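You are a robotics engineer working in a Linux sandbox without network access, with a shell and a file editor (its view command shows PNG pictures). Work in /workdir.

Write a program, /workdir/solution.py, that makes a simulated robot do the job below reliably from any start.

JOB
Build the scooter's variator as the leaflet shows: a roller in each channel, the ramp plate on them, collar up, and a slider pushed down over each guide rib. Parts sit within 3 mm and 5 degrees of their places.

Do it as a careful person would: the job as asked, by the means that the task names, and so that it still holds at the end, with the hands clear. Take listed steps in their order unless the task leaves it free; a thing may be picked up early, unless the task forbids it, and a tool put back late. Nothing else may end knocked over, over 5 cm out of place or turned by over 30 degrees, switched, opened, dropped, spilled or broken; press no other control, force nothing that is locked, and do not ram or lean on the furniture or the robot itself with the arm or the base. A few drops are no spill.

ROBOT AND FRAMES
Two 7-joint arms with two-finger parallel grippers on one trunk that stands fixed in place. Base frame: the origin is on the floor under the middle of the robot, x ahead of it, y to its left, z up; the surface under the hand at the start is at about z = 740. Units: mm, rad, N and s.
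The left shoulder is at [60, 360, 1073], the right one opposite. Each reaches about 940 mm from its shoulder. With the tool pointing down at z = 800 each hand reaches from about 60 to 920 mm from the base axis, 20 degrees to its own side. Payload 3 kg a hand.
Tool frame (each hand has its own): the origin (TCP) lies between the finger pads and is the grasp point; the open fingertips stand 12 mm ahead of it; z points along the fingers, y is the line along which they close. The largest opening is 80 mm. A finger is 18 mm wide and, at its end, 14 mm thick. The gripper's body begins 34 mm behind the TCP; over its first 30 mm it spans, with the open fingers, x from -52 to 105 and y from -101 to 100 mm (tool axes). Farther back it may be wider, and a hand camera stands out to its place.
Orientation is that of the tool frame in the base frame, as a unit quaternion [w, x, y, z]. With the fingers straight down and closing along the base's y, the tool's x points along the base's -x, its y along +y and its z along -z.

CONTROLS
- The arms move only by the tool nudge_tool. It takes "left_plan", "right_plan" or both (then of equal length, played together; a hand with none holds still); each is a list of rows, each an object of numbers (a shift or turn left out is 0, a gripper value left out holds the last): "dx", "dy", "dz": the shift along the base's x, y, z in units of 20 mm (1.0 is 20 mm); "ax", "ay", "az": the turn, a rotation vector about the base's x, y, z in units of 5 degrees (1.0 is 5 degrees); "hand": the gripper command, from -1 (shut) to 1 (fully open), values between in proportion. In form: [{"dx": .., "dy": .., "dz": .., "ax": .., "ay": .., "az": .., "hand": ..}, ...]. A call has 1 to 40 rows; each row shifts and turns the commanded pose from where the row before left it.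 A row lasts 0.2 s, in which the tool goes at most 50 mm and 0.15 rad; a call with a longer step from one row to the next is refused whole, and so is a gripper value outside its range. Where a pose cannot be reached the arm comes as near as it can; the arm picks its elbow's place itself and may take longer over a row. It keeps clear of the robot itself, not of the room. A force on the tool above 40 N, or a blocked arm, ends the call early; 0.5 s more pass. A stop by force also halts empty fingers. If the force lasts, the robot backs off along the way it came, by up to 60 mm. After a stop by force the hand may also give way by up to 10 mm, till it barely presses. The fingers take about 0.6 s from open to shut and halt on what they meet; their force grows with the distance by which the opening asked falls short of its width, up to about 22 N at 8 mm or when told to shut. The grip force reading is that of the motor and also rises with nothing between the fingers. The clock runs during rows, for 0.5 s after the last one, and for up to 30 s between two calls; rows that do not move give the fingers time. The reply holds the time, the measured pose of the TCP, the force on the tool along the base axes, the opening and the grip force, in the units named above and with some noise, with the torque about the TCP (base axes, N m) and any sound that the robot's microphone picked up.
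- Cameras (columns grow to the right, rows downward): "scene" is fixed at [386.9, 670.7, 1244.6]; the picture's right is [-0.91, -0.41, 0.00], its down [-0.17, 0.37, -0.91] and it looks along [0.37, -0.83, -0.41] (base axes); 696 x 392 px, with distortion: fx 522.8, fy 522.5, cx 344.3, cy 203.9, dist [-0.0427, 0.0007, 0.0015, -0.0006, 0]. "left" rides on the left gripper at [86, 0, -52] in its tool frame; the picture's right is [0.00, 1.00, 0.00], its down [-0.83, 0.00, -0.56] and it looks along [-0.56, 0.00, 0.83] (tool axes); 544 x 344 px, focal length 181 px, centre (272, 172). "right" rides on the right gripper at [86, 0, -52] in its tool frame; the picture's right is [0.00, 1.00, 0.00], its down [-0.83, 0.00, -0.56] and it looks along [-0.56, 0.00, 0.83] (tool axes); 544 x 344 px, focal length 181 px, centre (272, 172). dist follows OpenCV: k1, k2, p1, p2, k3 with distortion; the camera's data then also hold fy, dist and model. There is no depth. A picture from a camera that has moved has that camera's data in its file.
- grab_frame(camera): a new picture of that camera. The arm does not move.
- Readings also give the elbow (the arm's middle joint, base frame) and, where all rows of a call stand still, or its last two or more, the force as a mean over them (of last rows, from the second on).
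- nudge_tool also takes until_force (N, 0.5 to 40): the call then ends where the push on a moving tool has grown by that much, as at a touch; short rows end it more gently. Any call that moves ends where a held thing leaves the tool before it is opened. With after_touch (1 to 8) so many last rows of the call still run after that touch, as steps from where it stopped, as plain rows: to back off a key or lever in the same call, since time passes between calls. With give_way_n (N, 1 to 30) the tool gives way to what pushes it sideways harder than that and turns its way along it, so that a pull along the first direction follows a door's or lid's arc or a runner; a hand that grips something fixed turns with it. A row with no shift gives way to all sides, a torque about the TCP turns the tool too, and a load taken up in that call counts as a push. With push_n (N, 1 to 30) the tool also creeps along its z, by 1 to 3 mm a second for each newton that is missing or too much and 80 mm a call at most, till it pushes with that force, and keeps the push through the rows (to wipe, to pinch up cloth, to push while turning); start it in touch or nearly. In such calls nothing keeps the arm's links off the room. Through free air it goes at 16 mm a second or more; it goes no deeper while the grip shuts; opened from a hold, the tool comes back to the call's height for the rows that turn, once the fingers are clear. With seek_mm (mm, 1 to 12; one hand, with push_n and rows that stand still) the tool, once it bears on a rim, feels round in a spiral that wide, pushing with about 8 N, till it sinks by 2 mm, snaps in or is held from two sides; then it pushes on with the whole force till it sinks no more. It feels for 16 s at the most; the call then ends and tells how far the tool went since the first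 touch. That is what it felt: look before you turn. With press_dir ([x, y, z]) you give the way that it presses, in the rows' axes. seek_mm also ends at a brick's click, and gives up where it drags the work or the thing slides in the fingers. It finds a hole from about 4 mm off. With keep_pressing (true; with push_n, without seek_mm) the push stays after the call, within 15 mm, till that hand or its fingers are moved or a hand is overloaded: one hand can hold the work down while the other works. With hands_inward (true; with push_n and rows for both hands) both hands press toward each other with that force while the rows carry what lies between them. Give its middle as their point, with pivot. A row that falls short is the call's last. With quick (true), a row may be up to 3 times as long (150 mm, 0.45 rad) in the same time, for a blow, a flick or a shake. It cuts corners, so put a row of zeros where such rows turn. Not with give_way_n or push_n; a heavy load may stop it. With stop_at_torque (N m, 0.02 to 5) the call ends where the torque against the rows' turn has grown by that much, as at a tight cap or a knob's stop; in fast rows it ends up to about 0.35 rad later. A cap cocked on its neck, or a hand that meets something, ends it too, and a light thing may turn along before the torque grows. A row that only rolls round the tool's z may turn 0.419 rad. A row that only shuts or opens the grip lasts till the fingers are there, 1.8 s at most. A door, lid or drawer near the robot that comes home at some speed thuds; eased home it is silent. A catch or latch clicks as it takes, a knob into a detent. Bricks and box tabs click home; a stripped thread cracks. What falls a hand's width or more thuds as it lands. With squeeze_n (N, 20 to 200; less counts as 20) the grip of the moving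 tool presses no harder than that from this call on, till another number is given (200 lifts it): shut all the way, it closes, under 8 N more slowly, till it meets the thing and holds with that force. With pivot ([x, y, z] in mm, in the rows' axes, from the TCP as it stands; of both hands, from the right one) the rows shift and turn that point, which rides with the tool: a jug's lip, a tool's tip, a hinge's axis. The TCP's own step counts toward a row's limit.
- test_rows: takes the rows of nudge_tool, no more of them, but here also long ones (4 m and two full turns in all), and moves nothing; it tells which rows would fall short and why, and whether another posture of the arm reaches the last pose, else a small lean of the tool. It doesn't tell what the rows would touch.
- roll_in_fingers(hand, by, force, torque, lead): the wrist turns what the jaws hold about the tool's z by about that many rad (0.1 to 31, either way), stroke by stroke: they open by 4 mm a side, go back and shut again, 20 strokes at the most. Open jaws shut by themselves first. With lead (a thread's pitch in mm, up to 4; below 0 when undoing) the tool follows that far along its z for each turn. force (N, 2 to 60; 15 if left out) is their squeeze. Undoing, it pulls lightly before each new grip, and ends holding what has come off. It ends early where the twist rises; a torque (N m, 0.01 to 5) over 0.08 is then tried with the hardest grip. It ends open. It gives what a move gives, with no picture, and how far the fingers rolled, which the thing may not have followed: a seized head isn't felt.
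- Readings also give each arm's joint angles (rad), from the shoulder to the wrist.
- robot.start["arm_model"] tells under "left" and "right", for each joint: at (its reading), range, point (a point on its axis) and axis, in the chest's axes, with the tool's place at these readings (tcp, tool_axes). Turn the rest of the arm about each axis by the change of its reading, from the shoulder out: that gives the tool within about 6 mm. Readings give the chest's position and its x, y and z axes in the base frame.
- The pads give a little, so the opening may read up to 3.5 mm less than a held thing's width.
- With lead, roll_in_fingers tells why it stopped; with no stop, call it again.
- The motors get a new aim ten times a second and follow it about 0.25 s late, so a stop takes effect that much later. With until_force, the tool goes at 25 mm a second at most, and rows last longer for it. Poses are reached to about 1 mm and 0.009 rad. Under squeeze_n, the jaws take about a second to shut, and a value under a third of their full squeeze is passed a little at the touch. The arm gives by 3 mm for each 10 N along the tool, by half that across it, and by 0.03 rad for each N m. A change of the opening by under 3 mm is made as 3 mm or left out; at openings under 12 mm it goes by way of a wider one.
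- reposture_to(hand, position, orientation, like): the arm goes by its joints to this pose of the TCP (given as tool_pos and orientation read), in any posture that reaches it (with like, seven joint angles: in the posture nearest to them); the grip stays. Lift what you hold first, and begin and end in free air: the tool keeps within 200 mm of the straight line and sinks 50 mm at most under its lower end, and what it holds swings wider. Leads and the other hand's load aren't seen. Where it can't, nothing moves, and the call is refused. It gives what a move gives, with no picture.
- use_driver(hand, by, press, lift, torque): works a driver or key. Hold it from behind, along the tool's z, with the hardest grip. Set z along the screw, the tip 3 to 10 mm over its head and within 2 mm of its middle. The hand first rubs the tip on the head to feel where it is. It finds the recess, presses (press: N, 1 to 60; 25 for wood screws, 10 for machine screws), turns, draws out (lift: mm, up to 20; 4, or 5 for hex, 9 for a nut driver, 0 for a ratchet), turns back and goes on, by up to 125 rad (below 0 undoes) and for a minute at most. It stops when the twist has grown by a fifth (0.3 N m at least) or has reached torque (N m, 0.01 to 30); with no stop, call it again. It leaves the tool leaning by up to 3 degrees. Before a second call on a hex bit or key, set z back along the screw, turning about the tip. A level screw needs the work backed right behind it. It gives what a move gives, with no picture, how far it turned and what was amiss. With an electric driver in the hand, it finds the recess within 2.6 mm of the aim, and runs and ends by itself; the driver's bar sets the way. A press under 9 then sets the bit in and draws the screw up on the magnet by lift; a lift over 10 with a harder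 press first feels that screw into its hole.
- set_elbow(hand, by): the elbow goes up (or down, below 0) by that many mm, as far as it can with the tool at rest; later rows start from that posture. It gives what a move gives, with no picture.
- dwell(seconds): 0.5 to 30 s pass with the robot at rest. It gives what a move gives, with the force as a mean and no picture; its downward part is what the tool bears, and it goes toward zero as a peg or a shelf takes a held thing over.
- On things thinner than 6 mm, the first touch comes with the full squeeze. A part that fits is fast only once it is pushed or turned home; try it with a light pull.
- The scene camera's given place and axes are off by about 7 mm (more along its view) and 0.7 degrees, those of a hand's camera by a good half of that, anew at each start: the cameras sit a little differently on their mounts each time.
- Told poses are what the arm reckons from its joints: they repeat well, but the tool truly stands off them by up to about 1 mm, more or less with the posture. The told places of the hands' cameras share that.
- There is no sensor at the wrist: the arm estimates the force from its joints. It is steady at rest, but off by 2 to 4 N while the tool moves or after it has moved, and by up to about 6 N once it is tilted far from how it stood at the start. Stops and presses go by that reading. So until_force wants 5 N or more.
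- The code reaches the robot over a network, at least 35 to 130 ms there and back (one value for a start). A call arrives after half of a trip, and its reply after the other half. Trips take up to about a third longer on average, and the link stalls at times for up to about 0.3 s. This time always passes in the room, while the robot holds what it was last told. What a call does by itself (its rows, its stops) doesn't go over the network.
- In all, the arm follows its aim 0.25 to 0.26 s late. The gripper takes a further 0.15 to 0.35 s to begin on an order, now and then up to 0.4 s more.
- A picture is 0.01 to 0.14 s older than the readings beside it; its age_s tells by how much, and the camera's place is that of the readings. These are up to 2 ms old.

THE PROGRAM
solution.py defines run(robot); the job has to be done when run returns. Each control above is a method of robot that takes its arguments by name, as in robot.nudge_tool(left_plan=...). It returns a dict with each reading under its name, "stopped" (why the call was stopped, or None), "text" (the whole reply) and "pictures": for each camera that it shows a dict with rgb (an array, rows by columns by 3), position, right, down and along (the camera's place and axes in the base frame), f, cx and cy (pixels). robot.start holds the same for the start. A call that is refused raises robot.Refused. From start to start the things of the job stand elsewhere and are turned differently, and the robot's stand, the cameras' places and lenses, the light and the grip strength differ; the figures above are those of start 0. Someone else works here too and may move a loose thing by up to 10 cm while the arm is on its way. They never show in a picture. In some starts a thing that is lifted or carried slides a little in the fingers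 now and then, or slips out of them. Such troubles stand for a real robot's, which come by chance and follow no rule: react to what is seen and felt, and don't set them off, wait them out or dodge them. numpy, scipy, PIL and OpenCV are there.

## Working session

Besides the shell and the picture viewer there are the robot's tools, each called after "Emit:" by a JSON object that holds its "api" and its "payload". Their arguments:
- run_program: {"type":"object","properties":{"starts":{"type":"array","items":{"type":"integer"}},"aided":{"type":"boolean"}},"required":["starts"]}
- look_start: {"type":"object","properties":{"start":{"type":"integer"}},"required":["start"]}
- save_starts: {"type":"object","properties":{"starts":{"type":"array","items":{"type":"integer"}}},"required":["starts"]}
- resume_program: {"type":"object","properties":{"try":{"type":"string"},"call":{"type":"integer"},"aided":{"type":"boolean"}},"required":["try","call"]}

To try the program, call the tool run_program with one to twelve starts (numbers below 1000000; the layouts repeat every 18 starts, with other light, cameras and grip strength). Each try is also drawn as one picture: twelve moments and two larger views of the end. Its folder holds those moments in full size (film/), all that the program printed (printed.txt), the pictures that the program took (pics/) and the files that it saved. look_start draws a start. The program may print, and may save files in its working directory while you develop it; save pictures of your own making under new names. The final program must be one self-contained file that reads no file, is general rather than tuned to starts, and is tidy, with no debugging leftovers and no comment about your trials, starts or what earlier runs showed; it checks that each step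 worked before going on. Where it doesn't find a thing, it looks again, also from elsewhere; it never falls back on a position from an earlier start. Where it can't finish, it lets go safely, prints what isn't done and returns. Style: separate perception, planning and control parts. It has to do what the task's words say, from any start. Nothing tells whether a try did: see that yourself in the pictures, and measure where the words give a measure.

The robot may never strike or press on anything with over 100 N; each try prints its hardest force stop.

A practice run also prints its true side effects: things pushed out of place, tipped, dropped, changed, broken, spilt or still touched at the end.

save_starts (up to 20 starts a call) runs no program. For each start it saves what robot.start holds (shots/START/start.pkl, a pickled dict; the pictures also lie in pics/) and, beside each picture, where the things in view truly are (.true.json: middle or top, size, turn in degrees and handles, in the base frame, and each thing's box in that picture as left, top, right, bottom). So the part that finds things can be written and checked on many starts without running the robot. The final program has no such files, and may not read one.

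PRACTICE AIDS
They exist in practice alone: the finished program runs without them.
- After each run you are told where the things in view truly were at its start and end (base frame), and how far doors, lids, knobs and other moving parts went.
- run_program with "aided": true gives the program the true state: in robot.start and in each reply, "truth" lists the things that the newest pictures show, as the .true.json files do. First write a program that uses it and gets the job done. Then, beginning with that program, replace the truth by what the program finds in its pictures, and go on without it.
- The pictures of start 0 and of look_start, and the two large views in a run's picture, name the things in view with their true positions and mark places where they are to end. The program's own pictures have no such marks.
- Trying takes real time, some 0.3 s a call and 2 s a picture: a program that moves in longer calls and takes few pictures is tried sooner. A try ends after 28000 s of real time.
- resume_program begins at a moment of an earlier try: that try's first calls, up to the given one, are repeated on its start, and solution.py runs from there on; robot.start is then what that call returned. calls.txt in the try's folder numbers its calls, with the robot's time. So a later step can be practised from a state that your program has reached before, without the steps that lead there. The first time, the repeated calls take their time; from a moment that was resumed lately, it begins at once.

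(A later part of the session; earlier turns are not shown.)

```bash
cd /workdir; cat src/50_planning* src/55_routes*
```

```text
# --------------------------------------------------------------------------------------
# Planning: reach and clearance
# --------------------------------------------------------------------------------------

SHOULDERS = {"left": np.array([60.0, 360, 1073]), "right": np.array([60.0, -360, 1073])}
TWIST_MIDDLE, TWIST_RANGE = {"left": -45.0, "right": 45.0}, 152.0
FLANGE_BACK, WRIST_OFFSET, WRIST_REACH, REACH_MARGIN = 207.0, 88.0, 719.4, 8.0
FINGERTIP, FINGER_PLAY, WIDEST = 12.0, 6.0, 80


def tool_pose(position, roll, lean=0.0):
    """Roll is the heading that the camera looks toward; a lean above 0 lowers the camera's side."""
    return shift(*position) @ turn("z", roll) @ turn("y", -lean) @ np.diag([-1.0, 1, -1, 1])


def lean_of(tools):
    return np.degrees(np.arctan2(-tools[..., 2, 0], -tools[..., 2, 2]))


def flange_of(tools):
    return tools[..., :3, 3] - FLANGE_BACK * tools[..., :3, 2]


def heading_to(side, points):
    ahead = points - SHOULDERS[side]
    return np.degrees(np.arctan2(ahead[..., 1], ahead[..., 0]))


def twist_of(side, tools):
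    """How far the last joint is from the middle of its range."""
    roll = np.degrees(np.arctan2(-tools[..., 0, 1], tools[..., 1, 1]))
    return wrapped(roll - heading_to(side, flange_of(tools)) - TWIST_MIDDLE[side])


def spare_reach(side, tools):
    ahead = flange_of(tools) - SHOULDERS[side]
    depth = np.sum(ahead * tools[..., :3, 2], -1)
    across = np.linalg.norm(ahead - depth[..., None] * tools[..., :3, 2], axis=-1)
    return WRIST_REACH - np.hypot(depth, across - WRIST_OFFSET)


def posture_cost(side, tools):
    """How awkward these tool poses are for an arm; infinite where it cannot take them."""
    spare, twist = spare_reach(side, tools), np.abs(twist_of(side, tools))
    cost = np.maximum(0, 30 - spare) / 30 + np.maximum(0, twist - 120) / 30
    return np.where((spare > REACH_MARGIN) & (twist < TWIST_RANGE), cost, np.inf)


def skin_points(corners, spacing):
    """Points spread over the hull of these corners."""
    points = []
    for a, b, c in corners[ConvexHull(corners).simplices]:
        count = int(2 * np.linalg.norm([b - a, c - a, c - b], axis=1).max() / spacing) + 1
        u, v = np.nonzero(np.add.outer(np.arange(count + 1), np.arange(count + 1)) <= count)
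        points.append(a + np.outer(u / count, b - a) + np.outer(v / count, c - a))
    points = np.vstack([corners, *points])
    return points[np.unique(np.round(points / spacing), axis=0, return_index=True)[1]]


def hand_body_points():
    """The palm with its cable box, the camera with its bracket, and the wrist, in the tool frame."""
    solids = ([box_corners((-17, 17), (-93, 93), [-34]), box_corners((-20, 20), (-102, 102), (-44, -100)),
               ring_points(33, -80)],
              [box_corners((-52, -20), (-16, 16), (-45, -80))],
              [box_corners((77, 90), (-16, 16), [-47]), box_corners((60, 105), (-16, 16), (-61, -80))],
              [box_corners([20], (-8, 8), (-82, -96)), box_corners([64], (-8, 8), (-65, -79))],
              [ring_points(50, -100), ring_points(62, -150), ring_points(62, -200)])
    return np.vstack([skin_points(np.vstack(solid), spacing) for solid, spacing in zip(solids, (7, 6, 7, 7, 30))])


@functools.lru_cache(None)
def finger_points(narrowest, widest):
    """What the fingers sweep between two openings: their tips, and the rest of them."""
    inner, outer = narrowest / 2, widest / 2
    tip = skin_points(np.vstack([box_corners((-8.8, 8.8), (inner, outer + 14.6), (-6, 9.5)),
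                                 box_corners((-6, 6), (inner, outer + 14.6), [FINGERTIP])]), 2.0)
    rest = skin_points(np.vstack([box_corners((-9, 9), (inner + 8, outer + 15.5), [-6]),
                                  box_corners((-10.5, 10.5), (inner + 11, outer + 25.5), (-23, -34))]), 5.0)
    return tuple(np.vstack([points, points * [1, -1, 1]]) for points in (tip, rest))


HAND_BODY = hand_body_points()


class Terrain:
    """The height of everything that stands about, on a grid of 1 mm."""

    CORNER, CELLS = np.array([250.0, -800.0]), (1000, 1600)

    def __init__(self, things, beneath=None):
        self.heights = np.zeros(self.CELLS, np.float32) if beneath is None else beneath.heights.copy()
        self.widened = {}
        for shape, pose in things:
            for corners, planes in zip(shape.corners, shape.planes):
                self._stamp(apply(pose, corners), planes @ inverse(pose))

    def _stamp(self, corners, planes):
        low = np.clip(np.floor(corners[:, :2].min(0) - self.CORNER), 0, self.CELLS).astype(int)
        high = np.clip(np.ceil(corners[:, :2].max(0) - self.CORNER) + 1, 0, self.CELLS).astype(int)
        x, y = np.ix_(*(np.arange(a, b) + c for a, b, c in zip(low, high, self.CORNER)))
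        top = np.full((x.size, y.size), corners[:, 2].max())
        bottom = np.full(top.shape, corners[:, 2].min())
        for a, b, c, d in planes:
            level = (0.3 * np.hypot(a, b) - d - a * x - b * y) / (c if abs(c) > 1e-6 else 1e-6)
            if c > -1e-6:
                top = np.minimum(top, level)
            else:
                bottom = np.maximum(bottom, level)
        patch = self.heights[low[0]:high[0], low[1]:high[1]]
        np.maximum(patch, np.where(top >= bottom, top, 0), out=patch)

    def height(self, points, radius=0):
        """The greatest height within that radius of each point."""
        if radius not in self.widened:
            disc = cv2.getStructuringElement(cv2.MORPH_ELLIPSE, (2 * radius + 1,) * 2)
            self.widened[radius] = cv2.dilate(self.heights, disc)
        i, j = (np.clip(np.rint(points[..., k] - self.CORNER[k]), 0, self.CELLS[k] - 1).astype(int)
                for k in (0, 1))
        return self.widened[radius][i, j]

    def room_under(self, poses, points, radius):
        """How far these points, placed at each of the poses, are above the terrain."""
        rooms = [np.zeros(0)]
        for first in range(0, len(poses), 200):
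            some = poses[first:first + 200]
            places = points @ np.swapaxes(some[:, :3, :3], 1, 2) + some[:, None, :3, 3]
            rooms.append((places[..., 2] - self.height(places, radius)).min(1))
        return np.concatenate(rooms)

    def room_for_hand(self, tools, narrowest, widest, radius=1, least=0.0):
        """How far the hand could go down from each pose, with that much room beside the fingertips.

        Answers below the least are only rough.
        """
        tips, fingers = finger_points(round(narrowest), round(widest))
        room = self.room_under(tools, HAND_BODY, radius + 5) - 3
        for points, more in ((fingers, 2), (tips, 0)):
            open_ones = room > least
            room[open_ones] = np.minimum(room[open_ones], self.room_under(tools[open_ones], points, radius + more))
        return room


class HollowTerrain(Terrain):
    """The terrain as it is for what comes in from the side, and so may pass under the pulley's eaves."""

    def __init__(self, things, beneath, pulley):
        super().__init__(things, beneath)
        self.foot = pulley[:3, 3]
        self.floor = Terrain([(PEDESTAL, pulley)] + [(shape, pose) for shape, pose in things
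                                                     if pose[2, 3] < self.foot[2] + EAVES_HEIGHT and shape is not PULLEY],
                             beneath)

    def height(self, points, radius=0):
        x, y, z = np.moveaxis(points - self.foot, -1, 0)
        under = z + radius + 1 < EAVES_HEIGHT - EAVES_SLOPE * np.maximum(PULLEY_RADIUS - np.hypot(x, y), 0)
        return np.where(under, self.floor.height(points, radius), super().height(points, radius))


def crossing(side, start, end):
    """Tool poses from start to end that keep the wrist in reach and its last joint in range."""
    ends = np.array([start, end])
    flanges, twists, leans = flange_of(ends), twist_of(side, ends), lean_of(ends)
    count = int(max(np.linalg.norm(flanges[1] - flanges[0]) / 30, apart(start[:3, 3], end[:3, 3]) / 30,
                    abs(twists[1] - twists[0]) / 7, abs(leans[1] - leans[0]) / 7)) + 1
    poses = []
    for share in np.linspace(0, 1, count + 1)[1:-1]:
        mix = np.array([1 - share, share])
        flange = mix @ flanges
        pose = tool_pose(flange, heading_to(side, flange) + TWIST_MIDDLE[side] + mix @ twists, mix @ leans)
        pose = pose @ shift(z=FLANGE_BACK)
        pose[2, 3] = mix @ ends[:, 2, 3]
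        poses.append(pose)
    return np.array([start, *poses, end])


def plan_path(side, start, end, terrain, gaps, load=None, margin=10.0):
    """The poses from start to end, in one arch that is no higher than the hand and the points of its load need."""
    poses = crossing(side, start, end)
    if load is not None:
        poses[1:-1, 2, 3] = min(start[2, 3], end[2, 3])
    dense = np.array([[moved_to(near, (a + share * (b - a))[:3, 3])
                       for share, near in ((0, a), (0.33, a), (0.67, b), (1, b))] for a, b in zip(poses, poses[1:])])
    dense = dense.reshape(-1, 4, 4)
    room = terrain.room_for_hand(dense, min(gaps), max(gaps), radius=8, least=-np.inf)
    if load is not None:
        room = np.minimum(room, terrain.room_under(dense, load, 8))
    needs = np.where(room < margin, dense[:, 2, 3] + margin - room, 0).reshape(-1, 4).max(1)
    needs = np.maximum(np.r_[needs, 0], np.r_[0, needs])
    arch = np.minimum(np.maximum.accumulate(needs), np.maximum.accumulate(needs[::-1])[::-1])
    poses[:, 2, 3] = np.maximum(poses[:, 2, 3], arch)
    return poses


def load_points(kind, held):
    """Points on a held part, in the tool frame."""
    return apply(held, skin_points(np.vstack(SHAPES[kind].corners), 8))


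def camera_pose(eye, roll, lean):
    """The tool's pose that puts the camera there."""
    return tool_pose(eye, roll, lean) @ shift(*-NOMINAL_MOUNT[:3, 3])


def plan_looks(target, terrain, things, starts, gap, baseline=70.0):
    """An arm and two tool poses, side by side, from which its camera sees the target closely.

    starts holds the pose of each arm. Where no look is possible, there are no poses.
    """
    tools, costs = [], []
    for roll, lean, slant, distance in itertools.product(range(0, 360, 20), (24, 12, 0, -15, -30), (-10, 5, 22, 40, 58),
                                                         (85, 105, 135, 175)):
        if 2 <= slant - lean <= 48:
            eye = apply(shift(*target) @ turn("z", roll) @ turn("y", -slant), distance * UP)
            tools.append([camera_pose(eye, roll, lean) @ shift(y=s * baseline / 2) for s in (-1, 1)])
            costs.append(distance / 30 + abs(lean) / 40 + abs(slant - 28) / 40)
    tools = np.array(tools)
    room = terrain.room_for_hand(tools.reshape(-1, 4, 4), gap, gap, radius=6).reshape(-1, 2).min(1)
    options = []
    for side, start in starts.items():
        detour = (np.abs(twist_of(side, tools[:, 0]) - twist_of(side, start)) / 200
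                  + np.linalg.norm(tools[:, 0, :3, 3] - start[:3, 3], axis=1) / 400)
        totals = np.where(room > 8, costs, np.inf) + posture_cost(side, tools).sum(1) + detour
        options += [(total, side, pair) for total, pair in zip(totals, tools) if np.isfinite(total)]
    around, best = target + ring_points(9, -3, 6), (np.inf, None, [])
    screens = [(shape, inverse(pose)) for shape, pose in things if apart(pose[:3, 3], target) < 150]
    for total, side, pair in sorted(options, key=lambda option: option[0]):
        if total >= best[0]:
            break
        for eye in (pair @ NOMINAL_MOUNT)[:, :3, 3]:
            total += 4 * np.any([shape.blocks(apply(back, around), apply(back, eye)) for shape, back in screens], 0).mean()
        if total < best[0]:
            best = total, side, sorted(pair, key=lambda tool: apart(tool[:3, 3], starts[side][:3, 3]))
    return best[1:]


def plan_top_view(side, start, eye, terrain, gap):
    """The pose nearest to the start that holds the camera at the eye, looking down."""
    tools = np.array([camera_pose(eye, roll, lean) for roll in range(0, 360, 15) for lean in (-15, -25, -35)])
    costs = (posture_cost(side, tools) + np.abs(twist_of(side, tools) - twist_of(side, start)) / 100
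             + np.maximum(0, lean_of(tools) + 25) / 10)
    costs[terrain.room_for_hand(tools, gap, gap, radius=6) < 8] = np.inf
    if not np.isfinite(costs.min()):
        raise Setback("there is no place to look from")
    return tools[costs.argmin()]


# --------------------------------------------------------------------------------------
# Planning: grasps, and the routes that take a part to its seat
# --------------------------------------------------------------------------------------

def pad_cover(tool, face):
    """The area of a face, given as points of 1 mm2 each, that lies under the pad."""
    x, _, z = apply(inverse(tool), face).T
    return np.sum((np.abs(x) < 8.5) & (z < FINGERTIP - 0.3) & (z > -6) & (np.abs(x) + z < 17.7))


def face_points(half_width, half_height, round_off=False):
    x, z = np.meshgrid(np.arange(0.5 - half_width, half_width), np.arange(0.5 - half_height, half_height))
    points = np.stack([x, 0 * x, z], -1).reshape(-1, 3)
    return points[np.hypot(x, z).ravel() < half_width] if round_off else points


def grasps_across(width, frame, face, angles, depths, offsets=(0,)):
    """Grasps that close along the y of frame, turned about it; face is what the pads press on, in that frame."""
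    for angle, depth, offset in itertools.product(angles, depths, offsets):
        tool = turn("y", angle) @ tool_pose((offset, 0, FINGERTIP - depth), 0)
        cover = pad_cover(tool, face)
        if cover >= min(38, 0.7 * len(face)):
            for end in (0, 180):
                yield frame @ tool @ turn("z", end), width, 150 / cover + abs(offset) / 10


class Grasps:
    """The ways to hold a part: the tool's poses in its frame, the widths, and how poor each hold is."""

    def __init__(self, likenesses, seating, *others):
        self.likenesses = np.array(likenesses)      # the turns that leave the part looking the same
        seating = list(seating)
        self.tools, self.widths, self.costs = map(np.array, zip(*itertools.chain(seating, *others)))
        self.seating = np.arange(len(self.tools)) < len(seating)


AROUND = np.arange(0, 360, 7.5)
GRASPS = {
    "roller": Grasps([turn("z", end) @ turn("y", angle) for end in (0, 180) for angle in range(0, 360, 5)],
                     grasps_across(ROLLER_LENGTH, np.eye(4), face_points(8.5, 8.5, round_off=True), [0],
                                   (-4, -3, -2, -1, 0, 1), (0, -3.5, 3.5, -5, 5, -6.5, 6.5)),
                     grasps_across(2 * ROLLER_RADIUS, turn("z", 90), face_points(7, 3), AROUND, (3, 6))),
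    "plate": Grasps([turn("z", angle) for angle in (0, 120, 240)],
                    (grasp for heading in range(0, 180, 15) for grasp in grasps_across(
                        2 * COLLAR_RADIUS, shift(z=9.5) @ turn("z", heading), face_points(5, 5),
                        np.arange(-24, 25, 6), (1, 3.5)))),
    "slider": Grasps([np.eye(4)],
                     grasps_across(17, shift(z=4.25), face_points(6, 4), AROUND, (0.5, 2, 3.2, 5.5, 8), (0, -4, 4)),
                     grasps_across(12, shift(z=4.25) @ turn("z", 90), face_points(8.5, 4), AROUND, (0.5, 3, 5.5, 8)),
                     grasps_across(17, shift(1.7) @ turn("x", 90), face_points(4, 4), AROUND, (3, 5), (0, -4.5, 4.5)))}

# Where the fingers may leave a part, in the frame of its seat, and at what cost: a roller falls the last bit.
RELEASES = {"roller": [(shift(1.2, 0, 6), 0), (shift(1.2, 0, 7), 0.6), (shift(1.2, 0, 8.2), 2)],
            "plate": [(np.eye(4), 0)], "slider": [(shift(z=0.5), 0)]}
ROOM_TO_REST = {"roller": 32, "plate": 52, "slider": 32}
LEG_COST, EASY_LEG, LEAST_ROOM = 3.0, 14.0, 0.8
MOST_LEAN, SEATING_LEAN = 53.0, 28.0
BITES, MOST_TRIED = (-2, 1, 3, 5, 8, 12), 40000


def crowding(tools, width, terrain):
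    """How tight it is for the hand at these poses; infinite where it does not fit."""
    room = terrain.room_for_hand(tools, width, width + FINGER_PLAY)
    costs = np.where(room > LEAST_ROOM, np.maximum(0, 2 - room) / 2, np.inf)
    free = np.isfinite(costs)
    costs[free] += terrain.room_for_hand(tools[free], width, width + FINGER_PLAY, 3) < LEAST_ROOM
    return costs


class Access:
    """What each grasp of a part at one pose costs each arm."""

    def __init__(self, kind, pose, terrain, seat=None, extra=0.0):
        grasps = GRASPS[kind]
        self.pose, self.seat = pose, seat
        tools = (pose @ grasps.likenesses)[:, None] @ grasps.tools
        lean = np.abs(lean_of(tools))
        level = (np.abs(tools[..., 2, 1]) < 0.1) & (lean < MOST_LEAN if seat is None else grasps.seating & (lean < SEATING_LEAN))
        costs = np.full((len(SIDES),) + level.shape, np.inf)
        costs[:, level] = [posture_cost(side, tools[level]) for side in SIDES]
        for width in np.unique(grasps.widths):
            chosen = np.isfinite(costs.min(0)) & (grasps.widths == width)
            costs[:, chosen] += crowding(tools[chosen], width, terrain)
        costs += extra + lean / 30 + (lean / 25) ** 2
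        self.costs, self.turns = costs.min(1), grasps.likenesses[costs.argmin(1)]


@dataclass
class Leg:
    """One carry: which arm takes the part how, and where it puts it."""
    part: Part
    side: str
    width: float
    turn: np.ndarray        # the likeness of the part, where it lies, that the grasp refers to
    grasp: np.ndarray       # the tool in the frame of that likeness
    target: np.ndarray      # the pose of that likeness when it is let go
    seat: int               # the number of the seat, or None for a stop on the way
    cost: float
    aside: float = 0.0      # how far the open hand stands off the part, along the closing line
    way_out: tuple = (0.0, 0.0, 0.0)    # the level move from the picking pose to where the hand can rise

    @property
    def opening(self):
        return min(WIDEST, self.width + FINGER_PLAY + 2 * abs(self.aside))

    @property
    def picking_pose(self):
        return self.part.pose @ self.turn @ self.grasp @ shift(y=self.aside)


def cheapest_leg(part, source, targets, onward=0.0):
    """The best carry to one of the targets, after each of which the onward cost is still to pay."""
    grasps = GRASPS[part.kind]
    totals = np.array([target.costs for target in targets]) + np.reshape(onward, (-1, 1, 1)) + source.costs + grasps.costs
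    number, side, grasp = np.unravel_index(totals.argmin(), totals.shape)
    target = targets[number]
    return Leg(part, SIDES[side], grasps.widths[grasp], source.turns[side, grasp], grasps.tools[grasp],
               target.pose @ target.turns[side, grasp], target.seat, totals.min() + LEG_COST)


def free_spots(scene, terrain, room, inset=22):
    """Places this far in from the board's near edge that have this much room around them."""
    spots = apply(scene.board, box_corners(np.linspace(-240, 240, 13), [inset - BOARD_SIZE[1] / 2], [0]))
    return sorted(spots[terrain.height(spots, room) < scene.board[2, 3] + 1], key=lambda spot: abs(spot[1]))


def stopping_poses(part, scene, terrain):
    """Where a part can be set down to be taken anew, and at what cost: near the board's edge, or on a cradle."""
    spots = free_spots(scene, terrain, ROOM_TO_REST[part.kind])[:4]
    if part.kind == "roller":
        return [(pose, 0) for pose in scene.free_cradles()] + [
            (shift(*spot) @ turn("z", yaw) @ ROLLER_RESTS[0], 3) for spot in spots for yaw in range(0, 180, 30)]
    rests = SLIDER_RESTS[:5] if part.kind == "slider" else [np.eye(4)]
    return [(shift(*spot) @ turn("z", yaw) @ rest, 0) for spot in spots for rest in rests for yaw in range(0, 360, 30)]


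def relayed_leg(part, source, seats, scene):
    """The first carry of the best route that sets the part down on the way, up to three times."""
    terrain = scene.terrain(part)
    stops = [Access(part.kind, pose, terrain, None, extra) for pose, extra in stopping_poses(part, scene, terrain)]
    if not stops:
        return None
    table, finish = np.array([stop.costs for stop in stops]), np.min([seat.costs for seat in seats], 0)
    for _ in range(3):
        onward = (table + finish + GRASPS[part.kind].costs).min((1, 2)) + LEG_COST
        finish = np.minimum(finish, (table + onward[:, None, None]).min(0))
    return cheapest_leg(part, source, stops, onward)


def nips(part):
    """Tool poses from all sides, aslant too, whose fingertips just reach the part; and its widths there."""
    solids = SHAPES[part.kind].corners[:1 if part.kind == "plate" else None]
    bulk = np.vstack([skin_points(apply(part.pose, corners), 3) for corners in solids])
    angles = box_corners(range(0, 360, 3), np.arange(-48, 49, 1.5), range(-12, 13, 3))
    tools = np.tile(np.eye(4), (len(angles), 1, 1))
    tools[:, :3, :3] = Rotation.from_euler("ZYX", angles, degrees=True).as_matrix() * [-1, 1, -1]
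    a, b = (bulk[(tools[:, :3, :3] @ [0, 4.5 * s, 1] @ bulk.T).argmin(1), None] @ tools[:, :3, :3] for s in (-1, 1))
    across = tools[:, :3, 1] @ bulk.T
    origins = np.c_[(a + b)[..., 0] / 2, (across.min(1) + across.max(1)) / 2, np.maximum(a, b)[..., 2] - FINGERTIP]
    tools[:, :3, 3] = np.einsum("nij,nj->ni", tools[:, :3, :3], origins)
    shifts = [(np.abs(a - b)[:, 0, 0] / 2 + abs(x) < 6.5, shift(x)) for x in (-5, -2.5, 0, 2.5, 5)]
    return (np.concatenate([tools[fits] @ offset for fits, offset in shifts]),
            np.concatenate([np.ptp(across, axis=1)[fits] for fits, _ in shifts]))


def way_from_eaves(points, pulley):
    """The level move, away from the pulley, after which none of these points is under its eaves."""
    offsets = points - pulley[:3, 3]
    depth = PULLEY_RADIUS + 2 - np.hypot(*offsets[offsets[:, 2] < EAVES_HEIGHT, :2].T).min(initial=np.inf)
    return max(depth, 0) * unit(offsets.mean(0) * [1, 1, 0])


def way_out(leg, scene, hollow, solid):
    """The shortest level move, across the closing line, that frees hand and part from under the pulley's eaves."""
    if scene.in_pulley(leg.part):
        return np.zeros(3)
    tool, lift = leg.picking_pose, shift(z=3)
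    way = unit(np.cross(tool[:3, 1], UP))
    way *= np.copysign(1, way @ (tool - scene.pulley)[:3, 3])
    poses = np.array([shift(*(length * way)) @ tool for length in range(0, 61, 6)])
    hand = np.vstack([HAND_BODY, *finger_points(round(leg.opening), round(leg.opening))])
    load = load_points(leg.part.kind, inverse(leg.grasp))
    passable = (hollow.room_under(poses, hand, 0) > -0.5) & (hollow.room_under(lift @ poses, load, 0) > 0)
    passable[0] = True
    free = solid.room_under(lift @ poses, np.vstack([hand, load]), 0) > 0
    ends = np.nonzero(free & np.logical_and.accumulate(passable))[0]
    return None if not len(ends) else way * (6 * ends[0] + 4 * (ends[0] > 0))


def tight_holds(part, scene):
    """The best holds, with scant margins, on a part that none of the usual grasps reaches.

    Where only one finger gets near, the hand stands aside and sweeps the part in as it shuts. The bite
    is how far the fingertips pass the part's widest points; a poor one may only upset the part.
    """
    whole, rest = (HollowTerrain(scene.things(without), scene.ground, scene.pulley) for without in (None, part))
    solid = scene.terrain(part)
    centred, widths = nips(part)
    off_centre = np.abs(np.sum((part.middle - centred[:, :3, 3]) * centred[:, :3, 0], 1))
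    flaws = (widths / 6 + off_centre / 6 + 5 * np.abs(centred[:, 2, 1]) + np.abs(lean_of(centred)) / 40
             + np.random.uniform(0, 0.6, len(centred)))
    narrowest, sweep_cost = round(widths.min()), 0.5 if scene.in_pulley(part) else 0.05
    for opening, way in itertools.product((narrowest + 7, narrowest + 12, 46, 62, WIDEST), (-1, 1)):
        asides = way * (opening - FINGER_PLAY + 1 - widths) / 2
        fingers, swept = np.vstack(finger_points(opening, opening)), finger_points(narrowest, opening)[0]
        tried = np.random.permutation(np.nonzero(way * asides > 0)[0])
        for bite in BITES:
            tools = centred[tried]
            tools[:, :3, 3] += asides[tried, None] * tools[:, :3, 1] + bite * tools[:, :3, 2]
            spares = np.array([np.where(np.abs(twist_of(side, tools)) < TWIST_RANGE, spare_reach(side, tools), 0)
                               for side in SIDES])
            margins = spares.max(0, initial=0)
            margins[np.nonzero(margins > 1)[0][MOST_TRIED:]] = 0
            for terrain, points, radius, grace in ((rest, HAND_BODY[::25], 2, 0), (whole, fingers[::25], 0, 1.5),
                                                   (rest, HAND_BODY[::5], 2, 0), (whole, fingers[::4], 0, 1.5),
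                                                   (rest, swept[::9], 1, 2)):
                left = margins > 1
                margins[left] = np.minimum(margins[left], terrain.room_under(tools[left], points, radius) + grace)
            costs = np.maximum(0, 5 - margins) + 8 * np.exp(-bite / 4) + sweep_cost * np.abs(asides[tried]) + flaws[tried]
            for i in np.nonzero(margins > 1)[0][np.argsort(costs[margins > 1])[:8]]:
                leg = Leg(part, SIDES[spares[:, i].argmax()], widths[tried[i]], np.eye(4),
                          inverse(part.pose) @ centred[tried[i]] @ shift(z=bite), None, None, costs[i], asides[tried[i]])
                leg.way_out = way_out(leg, scene, rest, solid)
                if leg.way_out is not None and spare_reach(leg.side, shift(*leg.way_out) @ tools[i]) > 1:
                    yield leg
            tried = tried[margins > 1]


def first_fetching_leg(parts, scene):
    """A carry that takes one of these parts out of a tight spot and sets it down in the open."""
    for part in parts:
        terrain = scene.terrain(part)
        depth = part.pose[2, 3] - apply(part.pose, np.vstack(SHAPES[part.kind].corners))[:, 2].min()
        places = [place for inset in (75, 50, 22) for place in free_spots(scene, terrain, ROOM_TO_REST[part.kind], inset)]
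        for leg in sorted(tight_holds(part, scene), key=lambda leg: leg.cost):
            for place in places:
                leg.target = moved_to(part.pose, place + depth * UP)
                tools = (leg.target @ leg.grasp)[None]
                if (np.isfinite(posture_cost(leg.side, tools))
                        and terrain.room_for_hand(tools, leg.width, leg.width + FINGER_PLAY, 2) > 0):
                    return leg
    raise Setback(f"there is no way to take hold of the {parts[0].kind}")


def seat_accesses(kind, number, scene, terrain):
    return [Access(kind, scene.pulley @ SEATS[kind][number] @ release, terrain, number, extra)
            for release, extra in RELEASES[kind]]


def cost_if_last(leg, source, scene):
    """What that carry would cost with all the other seats filled."""
    kind = leg.part.kind
    others = [(SHAPES[kind], scene.pulley @ seat) for number, seat in enumerate(SEATS[kind]) if number != leg.seat]
    return cheapest_leg(leg.part, source, seat_accesses(kind, leg.seat, scene, Terrain(others, scene.terrain()))).cost


def plan_leg(kind, scene):
    """The next carry. Parts and seats are paired off, and the pair that can least wait goes first."""
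    fallen = sorted(filter(scene.in_pulley, scene.loose), key=lambda part: -part.middle[2])
    if fallen:
        return first_fetching_leg(fallen, scene)
    parts, terrain = scene.parts(kind), scene.terrain()
    sources = [Access(kind, part.pose, scene.terrain(part)) for part in parts]
    seats = [seat_accesses(kind, number, scene, terrain) for number in scene.free_seats(kind)]
    direct = [[cheapest_leg(part, source, seat) for seat in seats] for part, source in zip(parts, sources)]
    pairs = zip(*linear_sum_assignment([[min(leg.cost, 2 * EASY_LEG) for leg in legs] for legs in direct]))
    easy = [(direct[i][j], sources[i]) for i, j in pairs if direct[i][j].cost < EASY_LEG]
    if easy:
        return max(easy, key=lambda pair: (cost_if_last(*pair, scene), pair[0].cost))[0]
    for part, source, own in zip(parts, sources, direct):
        best = min(filter(None, own + [relayed_leg(part, source, sum(seats, []), scene)]), key=lambda leg: leg.cost)
        if np.isfinite(best.cost):
            return best
    return first_fetching_leg(parts, scene)
```

```bash
cd /workdir; cat src/70_control* src/80_job*
```

```text
# --------------------------------------------------------------------------------------
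# Control
# --------------------------------------------------------------------------------------

ROW_KEYS, MOST_ROWS, ROW_TURN = ("dx", "dy", "dz", "ax", "ay", "az"), 40, 0.14
EMPTY_STEP, LOADED_STEP, LEAST_GAP = 35.0, 20.0, 4.0
EASY_POSTURE = [0.0, -0.5, 0.0, 2.6, 0.0, 1.05, 0.0]


@dataclass
class Load:
    kind: str
    held: np.ndarray        # its pose in the tool frame
    home: np.ndarray        # a pose in which it can be set down


class Arm:
    """One arm with its gripper and its camera."""

    def __init__(self, robot, side):
        self.robot, self.side, self.readings = robot, side, robot.start
        self.aim, self.mount, self.load = self.pose, NOMINAL_MOUNT, None

    @property
    def pose(self):
        w, x, y, z = self.readings[f"{self.side}_orientation"]
        pose = shift(*self.readings[f"{self.side}_tool_pos"])
        pose[:3, :3] = Rotation.from_quat([x, y, z, w]).as_matrix()
        return pose

    @property
    def gap(self):
        return self.readings[f"{self.side}_finger_gap"]

    @property
    def winding(self):
        """How far the upper arm has rolled from its easy posture, in rad; this can grow from move to move."""
        return abs(self.readings[f"{self.side}_joint angles"][2])

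    def unwind(self):
        with contextlib.suppress(self.robot.Refused):
            self.readings = self.robot.reposture_to(hand=self.side, position=self.readings[f"{self.side}_tool_pos"],
                                                    orientation=self.readings[f"{self.side}_orientation"],
                                                    like=EASY_POSTURE)
        self.aim = self.pose

    def rows_through(self, poses, step):
        """Rows that lead through these poses and halt at the last, which becomes the aim."""
        rows = []
        for pose in poses:
            slide, spin = pose[:3, 3] - self.aim[:3, 3], rotation_between(self.aim, pose)
            count = int(max(np.linalg.norm(slide) / step, np.linalg.norm(spin) / ROW_TURN)) + 1
            rows += [dict(zip(ROW_KEYS, np.r_[slide / 20, np.degrees(spin) / 5] / count)) for _ in range(count)]
            self.aim = pose
        return rows + [{}]

    def play(self, rows, **options):
        """Plays the rows, and tells why they were stopped if they were."""
        for first in range(0, len(rows), MOST_ROWS):
            try:
                self.readings = self.robot.nudge_tool(**{f"{self.side}_plan": rows[first:first + MOST_ROWS]}, **options)
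            except self.robot.Refused as refusal:
                self.aim = self.pose
                raise Setback(f"the {self.side} arm refused: {refusal}") from None
            stopped = self.readings["stopped"]
            if self.load and (self.gap < LEAST_GAP or "left the tool" in str(stopped)):
                self.aim, lost, self.load = self.pose, self.load, None
                raise Setback(f"the {lost.kind} slipped out of the fingers")
            if stopped:
                self.aim = self.pose
                return stopped
        return None

    def move(self, *poses, step=6.0, **options):
        return self.play(self.rows_through(poses, step), **options)

    def follow(self, path, goal, gap=None, tolerance=3.0):
        """Goes up to the path, sets the opening, goes along the path, and comes down gently to the goal."""
        self.aim = self.pose
        rows = self.rows_through(path[:1], 20.0)
        if gap is not None and abs(gap - self.gap) > 2:
            rows += [{"hand": float(gap / 40 - 1)}, {}]
        stopped = self.play(rows + self.rows_through(path[1:], LOADED_STEP if self.load else EMPTY_STEP))
        for _ in range(2):
            if not stopped and not self.is_at(goal, 2.0):
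                self.aim = self.pose
                stopped = self.move(goal, until_force=10)
        self.aim = self.pose
        if stopped or not self.is_at(goal, tolerance):
            raise Setback(f"the {self.side} arm did not get there ({stopped or 'out of reach'})")

    def is_at(self, goal, tolerance):
        return (np.linalg.norm((self.pose - goal)[:3, 3]) < tolerance
                and np.linalg.norm(rotation_between(self.pose, goal)) < tolerance / 100)

    def rise(self, height, step=6.0, **options):
        return self.move(shift(z=height) @ self.aim, step=step, **options)

    def settle_at(self, goal, tolerance):
        """Comes to the goal, and hunts about it till it is that exact along the closing line."""
        bias = np.zeros(3)
        for wander in (0, 0, 0.6, -0.6, 0.3, -0.9, 0.9, -0.3):
            stopped = self.move(shift(*(bias + wander * unit(goal[:3, 0] * [1, 1, 0]))) @ goal, until_force=8)
            if stopped or not self.is_at(goal, 4.0):
                raise Setback(f"the {self.side} hand was held up ({stopped or 'out of reach'})")
            miss = (goal - self.pose)[:3, 3]
            if abs(miss @ goal[:3, 1]) <= tolerance and np.linalg.norm(miss) < 1.3:
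                break
            bias = np.clip(bias + 0.6 * miss, -2, 2)
        self.aim = shift(*-miss) @ goal

    def shut(self):
        self.play([{"hand": -1.0}, {}, {}])

    def release(self):
        """Opens the fingers by just enough to free what they hold."""
        self.load = None
        self.play([{"hand": min((self.gap + FINGER_PLAY + 0.5) / 40 - 1, 1.0)}, {}, {}])

    def look(self):
        self.readings = self.robot.dwell(seconds=0.5)
        picture = self.robot.grab_frame(camera=self.side)["pictures"][self.side]
        axes = np.eye(4)
        axes[:3, :3] = Rotation.from_matrix(np.transpose([picture[k] for k in ("right", "down", "along")])).as_matrix()
        return View(picture, moved_to(axes @ inverse(NOMINAL_MOUNT), self.pose[:3, 3]), self.gap, self.mount,
                    self.side)


# --------------------------------------------------------------------------------------
# The job
# --------------------------------------------------------------------------------------

PARKED = {"left": tool_pose((440, 300, 1060), 0), "right": tool_pose((440, -300, 1060), 0)}
UNSEEN_BENCH = [block(box_corners((500, 1300), (-800, 800), (700, 850)))]
SURVEY_SHIFTS = ((0, 0), (-25, 70), (15, -70))
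HOVER, ROUGHLY = 25.0, 20.0
LEAST_EYE_HEIGHT = 45.0     # over the rim: from lower down, the camera sees too little of the pulley
MOST_SETBACKS, MOST_IN_A_ROW, MOST_CARRIES = 30, 8, 70
PRESS_DEPTH, WIGGLE_RADII = 4.5, (0, 1.2, 1.2, 2.2, 1.2, 1.2, 0)


class Job:
    def __init__(self, robot):
        self.arms = {side: Arm(robot, side) for side in SIDES}
        self.scene, self.surveys, self.carries = None, 0, 0

    # Getting about

    def terrain(self):
        return self.scene.terrain() if self.scene else Terrain(UNSEEN_BENCH)

    def park(self, arm):
        goal = PARKED[arm.side]
        if apart(arm.aim[:3, 3], goal[:3, 3]) > ROUGHLY:
            arm.follow(plan_path(arm.side, arm.aim, goal, self.terrain(), [arm.gap]), goal, tolerance=ROUGHLY)
        if arm.winding > 0.5:
            arm.unwind()

    def travel(self, arm, goal, gap=None, **options):
        """Takes one hand to the goal, with the other out of the way."""
        for other in self.arms.values():
            if other is not arm or (arm.winding > 1.2 and not arm.load):
                self.park(other)
        load = load_points(arm.load.kind, arm.load.held) if arm.load else None
        path = plan_path(arm.side, arm.aim, goal, self.terrain(), [arm.gap, gap or arm.gap], load)
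        arm.follow(path, goal, gap, **options)

    def look_from(self, side, tool):
        self.travel(self.arms[side], tool, WIDEST, tolerance=ROUGHLY)
        return self.arms[side].look()

    def busy_side(self):
        return max(SIDES, key=lambda side: self.arms[side].aim[0, 3])

    # Taking stock

    def survey(self, board):
        """Views of the whole board from in front and from behind, taken from other places each time."""
        dx, dy = SURVEY_SHIFTS[self.surveys % len(SURVEY_SHIFTS)]
        self.surveys += 1
        stations = [(board[0, 3] + x + dx, board[1, 3] + y + dy, roll, lean)
                    for x, roll, lean, ys in ((-110, 0, -20, (-190, 0, 190)), (86, 180, -25, (190, 0, -190))) for y in ys]
        return [self.look_from(side, camera_pose((x, y, board[2, 3] + 196), roll, lean))
                for side in sorted(SIDES, key=lambda side: side != self.busy_side())
                for x, y, roll, lean in stations if (y >= 0) == (side == "left")]

    def explore(self):
        """Finds the work place, and how the cameras sit on the hands."""
        dx, dy = SURVEY_SHIFTS[self.surveys % len(SURVEY_SHIFTS)]
        views = [self.look_from(side, camera_pose((600 + dx, y + dy, 1060), 0, -15)) for side, y in zip(SIDES, (150, -150))]
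        try:
            views += self.survey(find_board(views))
        except Setback:
            self.surveys += 1
            raise
        for arm in self.arms.values():
            own = [view for view in views if view.side == arm.side]
            arm.mount, support = calibrate_mount(own)
            if support < LEAST_SUPPORT:
                raise Setback(f"the {arm.side} camera does not show the fingers")
            for view in own:
                view.mount = arm.mount
        self.scene = Scene(views)
        return views

    def inspect(self):
        """Looks into the pulley from above, from both sides of its post, and checks the seats."""
        scene, side, views = self.scene, self.busy_side(), []
        for offset in (-28, 28) if side == "right" else (28, -28):
            eye = scene.pulley[:3, 3] + (0, offset, RIM_TOP + 105)
            views.append(self.look_from(side, plan_top_view(side, self.arms[side].aim, eye, scene.terrain(), WIDEST)))
        scene.check_seats(views)
        return views

    def examine(self):
        """Looks closely at the parts that are known only roughly; those that are not there are forgotten."""
        scene = self.scene
        while rough := [part for part in scene.loose if not part.exact]:
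            part = min(rough, key=lambda part: apart(part.pose[:3, 3], self.arms[self.busy_side()].aim[:3, 3]))
            side, tools = plan_looks(part.middle, scene.terrain(), scene.things(part),
                                     {side: arm.aim for side, arm in self.arms.items()}, WIDEST)
            views = [self.look_from(side, tool) for tool in tools]
            if not (views and scene.refine(part, views)) or scene.proves_seated(part, views):
                scene.loose.remove(part)
            for other in rough:
                if views and other is not part and scene.shown_closely(other, views):
                    scene.refine(other, views)

    def take_stock(self):
        """Finds all the parts; if some are missing, it looks again from elsewhere."""
        for _ in SURVEY_SHIFTS:
            from_above = self.inspect() if self.scene else None
            views = self.survey(self.scene.board) if self.scene else self.explore()
            self.scene.find_loose(views)
            self.examine()
            for kind in filter(self.scene.missing, LOOKS):
                from_above = from_above or self.inspect()
                self.scene.find_fallen(kind, from_above)
            if not any(map(self.scene.missing, SEATS)):
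                return

    # Handling

    def pick(self, arm, leg):
        """Comes down beside or over the part, takes it, and lifts it."""
        part, way_out = leg.part, shift(*leg.way_out)
        part.exact = False
        self.travel(arm, shift(z=HOVER) @ way_out @ leg.picking_pose, leg.opening)
        if not self.scene.confirm(part, arm.look()):
            raise Setback(f"the {part.kind} is no longer where it was")
        arm.settle_at(shift(z=14) @ way_out @ leg.picking_pose, 0.5)
        if arm.rise(-14, step=3, until_force=8):
            raise Setback(f"the hand touched something on its way down to the {part.kind}")
        entry = arm.aim
        try:
            if any(leg.way_out) and arm.move(inverse(way_out) @ entry, step=3, until_force=8):
                raise Setback(f"the hand touched something on its way in to the {part.kind}")
            self.grip(arm, leg)
        finally:
            if any(leg.way_out):
                arm.move(shift(z=2) @ entry, step=3)
        self.lift(arm, 15)

    def lift(self, arm, height):
        """Lifts the load; if it is stuck, or takes the pulley along, it is lowered again and let go."""
        kind = arm.load.kind
        slide = way_from_eaves(apply(arm.pose, load_points(kind, arm.load.held)), self.scene.pulley)
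        if slide.any():
            arm.move(shift(*slide + 2 * UP) @ arm.aim, step=3, until_force=10)
        start = arm.pose
        over_pulley = self.scene.in_pulley(Part(kind, start @ arm.load.held))
        if arm.rise(height, step=3, until_force=7) or (over_pulley and not self.sight_pulley(arm)):
            arm.move(start, step=2, until_force=12)
            arm.release()
            raise Setback(f"the {kind} is stuck")

    def sight_pulley(self, arm):
        """Looks past the load at the pulley, and tells whether it shows as it should."""
        view = arm.look()
        return self.scene.refit_pulley([view], not self.scene.free_seats("plate"),
                                       [(SHAPES[arm.load.kind], view.tool @ arm.load.held)])

    def grip(self, arm, leg):
        part = leg.part
        arm.shut()
        if arm.gap < LEAST_GAP or (leg.seat is not None and abs(arm.gap - leg.width) > 2.5):
            arm.release()
            raise Setback(f"the fingers did not get hold of the {part.kind}")
        held = inverse(leg.grasp)
        held[[0, 2], 3] = (inverse(arm.pose) @ part.pose)[[0, 2], 3]
        arm.load = Load(part.kind, held, leg.target if leg.seat is None else part.pose @ leg.turn)
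        self.scene.loose.remove(part)

    def aim_at_seat(self, arm, leg, height):
        """Brings the part over its seat and looks; gives the tool's pose for any offset of the part from there."""
        scene, kind, held = self.scene, arm.load.kind, arm.load.held
        seat = SEATS[kind][leg.seat]
        tool = inverse(scene.pulley @ seat) @ leg.target @ inverse(held)
        height = max(height, RIM_TOP + LEAST_EYE_HEIGHT - (seat @ tool @ arm.mount)[2, 3])
        self.travel(arm, shift(z=height) @ scene.pulley @ seat @ tool)
        if not self.sight_pulley(arm):
            raise Setback("the pulley does not show as it should")
        return lambda outward=0.0, up=0.0: scene.pulley @ seat @ shift(outward, 0, up) @ tool

    def seat_roller(self, arm, leg):
        over = self.aim_at_seat(arm, leg, 14)
        arm.settle_at(over(up=5), 0.25)
        if arm.rise(-5, step=1, until_force=8):
            raise Setback("the roller did not enter its channel")

    def seat_plate(self, arm, leg):
        over = self.aim_at_seat(arm, leg, 45)
        arm.settle_at(over(up=18), 0.4)
        if not arm.rise(-14, step=2, until_force=8):
            arm.rise(-8, step=0.7, until_force=6)
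        if not self.work_down(arm, over(), 2.5):
            raise Setback("the plate did not go down onto the rollers")

    def seat_slider(self, arm, leg):
        """The slider comes down a little inside of the rib, moves out onto it, and is pushed home."""
        over = self.aim_at_seat(arm, leg, 35)
        arm.settle_at(over(-2.5, 22), 0.4)
        if arm.rise(-11, step=1.5, until_force=8):
            raise Setback("the slider did not go over its rib")
        arm.move(shift(*(over(2.4) - over())[:3, 3]) @ arm.aim, step=1)
        arm.rise(-15, step=1, until_force=12)
        if not self.work_down(arm, over(), 1.0):
            raise Setback("the slider did not go down its rib")

    def work_down(self, arm, home, tolerance):
        """Presses the part down; where it catches short of home, the hand circles a little. Tells if it got there."""
        def at_height(z):
            return moved_to(arm.aim, [*arm.aim[:2, 3], z])

        for radius in WIGGLE_RADII:
            before = arm.pose[2, 3]
            pressing = at_height(before - PRESS_DEPTH)
            circle = ring_points(radius, 0, 9, 0, 359) if radius and before > home[2, 3] + tolerance else []
            arm.move(pressing, *(shift(*offset) @ pressing for offset in circle), pressing, step=1)
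            if is_home := before - PRESS_DEPTH / 2 < arm.pose[2, 3] < home[2, 3] + tolerance:
                break
        arm.move(at_height(arm.pose[2, 3]))
        return is_home

    def set_down(self, arm):
        """Puts the load on its resting place and lets go."""
        load = arm.load
        goal = shift(z=0.3) @ load.home @ inverse(load.held)
        self.travel(arm, shift(z=15) @ goal)
        arm.settle_at(shift(z=8) @ goal, 0.5)
        arm.rise(-8, step=1, until_force=6)
        self.scene.loose.append(Part(load.kind, load.home))
        arm.release()
        arm.rise(30)

    def carry(self, leg):
        arm, kind = self.arms[leg.side], leg.part.kind
        self.pick(arm, leg)
        if leg.seat is None:
            self.set_down(arm)
            return
        {"roller": self.seat_roller, "plate": self.seat_plate, "slider": self.seat_slider}[kind](arm, leg)
        arm.release()
        arm.rise(30)
        if not self.scene.check_seat(kind, leg.seat, [arm.look()]):
            self.inspect()
            if (kind, leg.seat) not in self.scene.seated:
                raise Setback(f"the {kind} does not sit in its place")

    def withdraw(self, arm):
        """Frees a hand after a setback: what it holds goes back, or else down onto whatever is under it."""
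        with contextlib.suppress(Setback):
            if arm.load:
                arm.rise(3, step=1)
                self.lift(arm, 22)
                self.set_down(arm)
        if arm.load:
            arm.load = None
            arm.move(moved_to(arm.pose, np.append(arm.pose[:2, 3], BENCH_HEIGHT)), step=4, until_force=6)
            arm.release()
        if arm.aim[2, 3] < BENCH_HEIGHT + 110:
            arm.rise(25, step=3)

    # The whole

    def assemble(self):
        """Carries part after part, in the leaflet's order, and looks over each stage before the next."""
        self.take_stock()
        scene = self.scene
        while kind := next(iter(self.undone()), None):
            self.carries += 1
            if self.carries > MOST_CARRIES or not scene.parts(kind):
                raise Setback(f"no {kind} is to be had")
            leg = plan_leg(kind, scene)
            self.carry(leg)
            self.examine()
            if leg.seat is None and scene.missing(kind):
                self.take_stock()
            elif scene.in_pulley(leg.part) or not scene.free_seats(kind):
                self.inspect()

    def undone(self):
        """For each kind of part, how many are not in their places."""
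        counts = {kind: len(self.scene.free_seats(kind) if self.scene else SEATS[kind]) for kind in SEATS}
        return {kind: count for kind, count in counts.items() if count}

    def work(self):
        """Builds, and begins anew from what it sees after each setback, as long as that leads somewhere."""
        left = []
        while len(left) < MOST_SETBACKS and (len(left) < MOST_IN_A_ROW or left[-1] < left[-MOST_IN_A_ROW]):
            try:
                return self.assemble()
            except Setback as setback:
                print(f"Setback: {setback}.")
                left.append(sum(self.undone().values()))
            for arm in self.arms.values():
                with contextlib.suppress(Setback):
                    self.withdraw(arm)


def run(robot):
    job = Job(robot)
    job.work()
    for arm in job.arms.values():
        with contextlib.suppress(Setback):
            job.park(arm)
    undone = ", ".join(f"{count} of {len(SEATS[kind])} {kind}(s)" for kind, count in job.undone().items())
    print(f"Not done; these are not in their places: {undone}." if undone else "The variator is built.")
```

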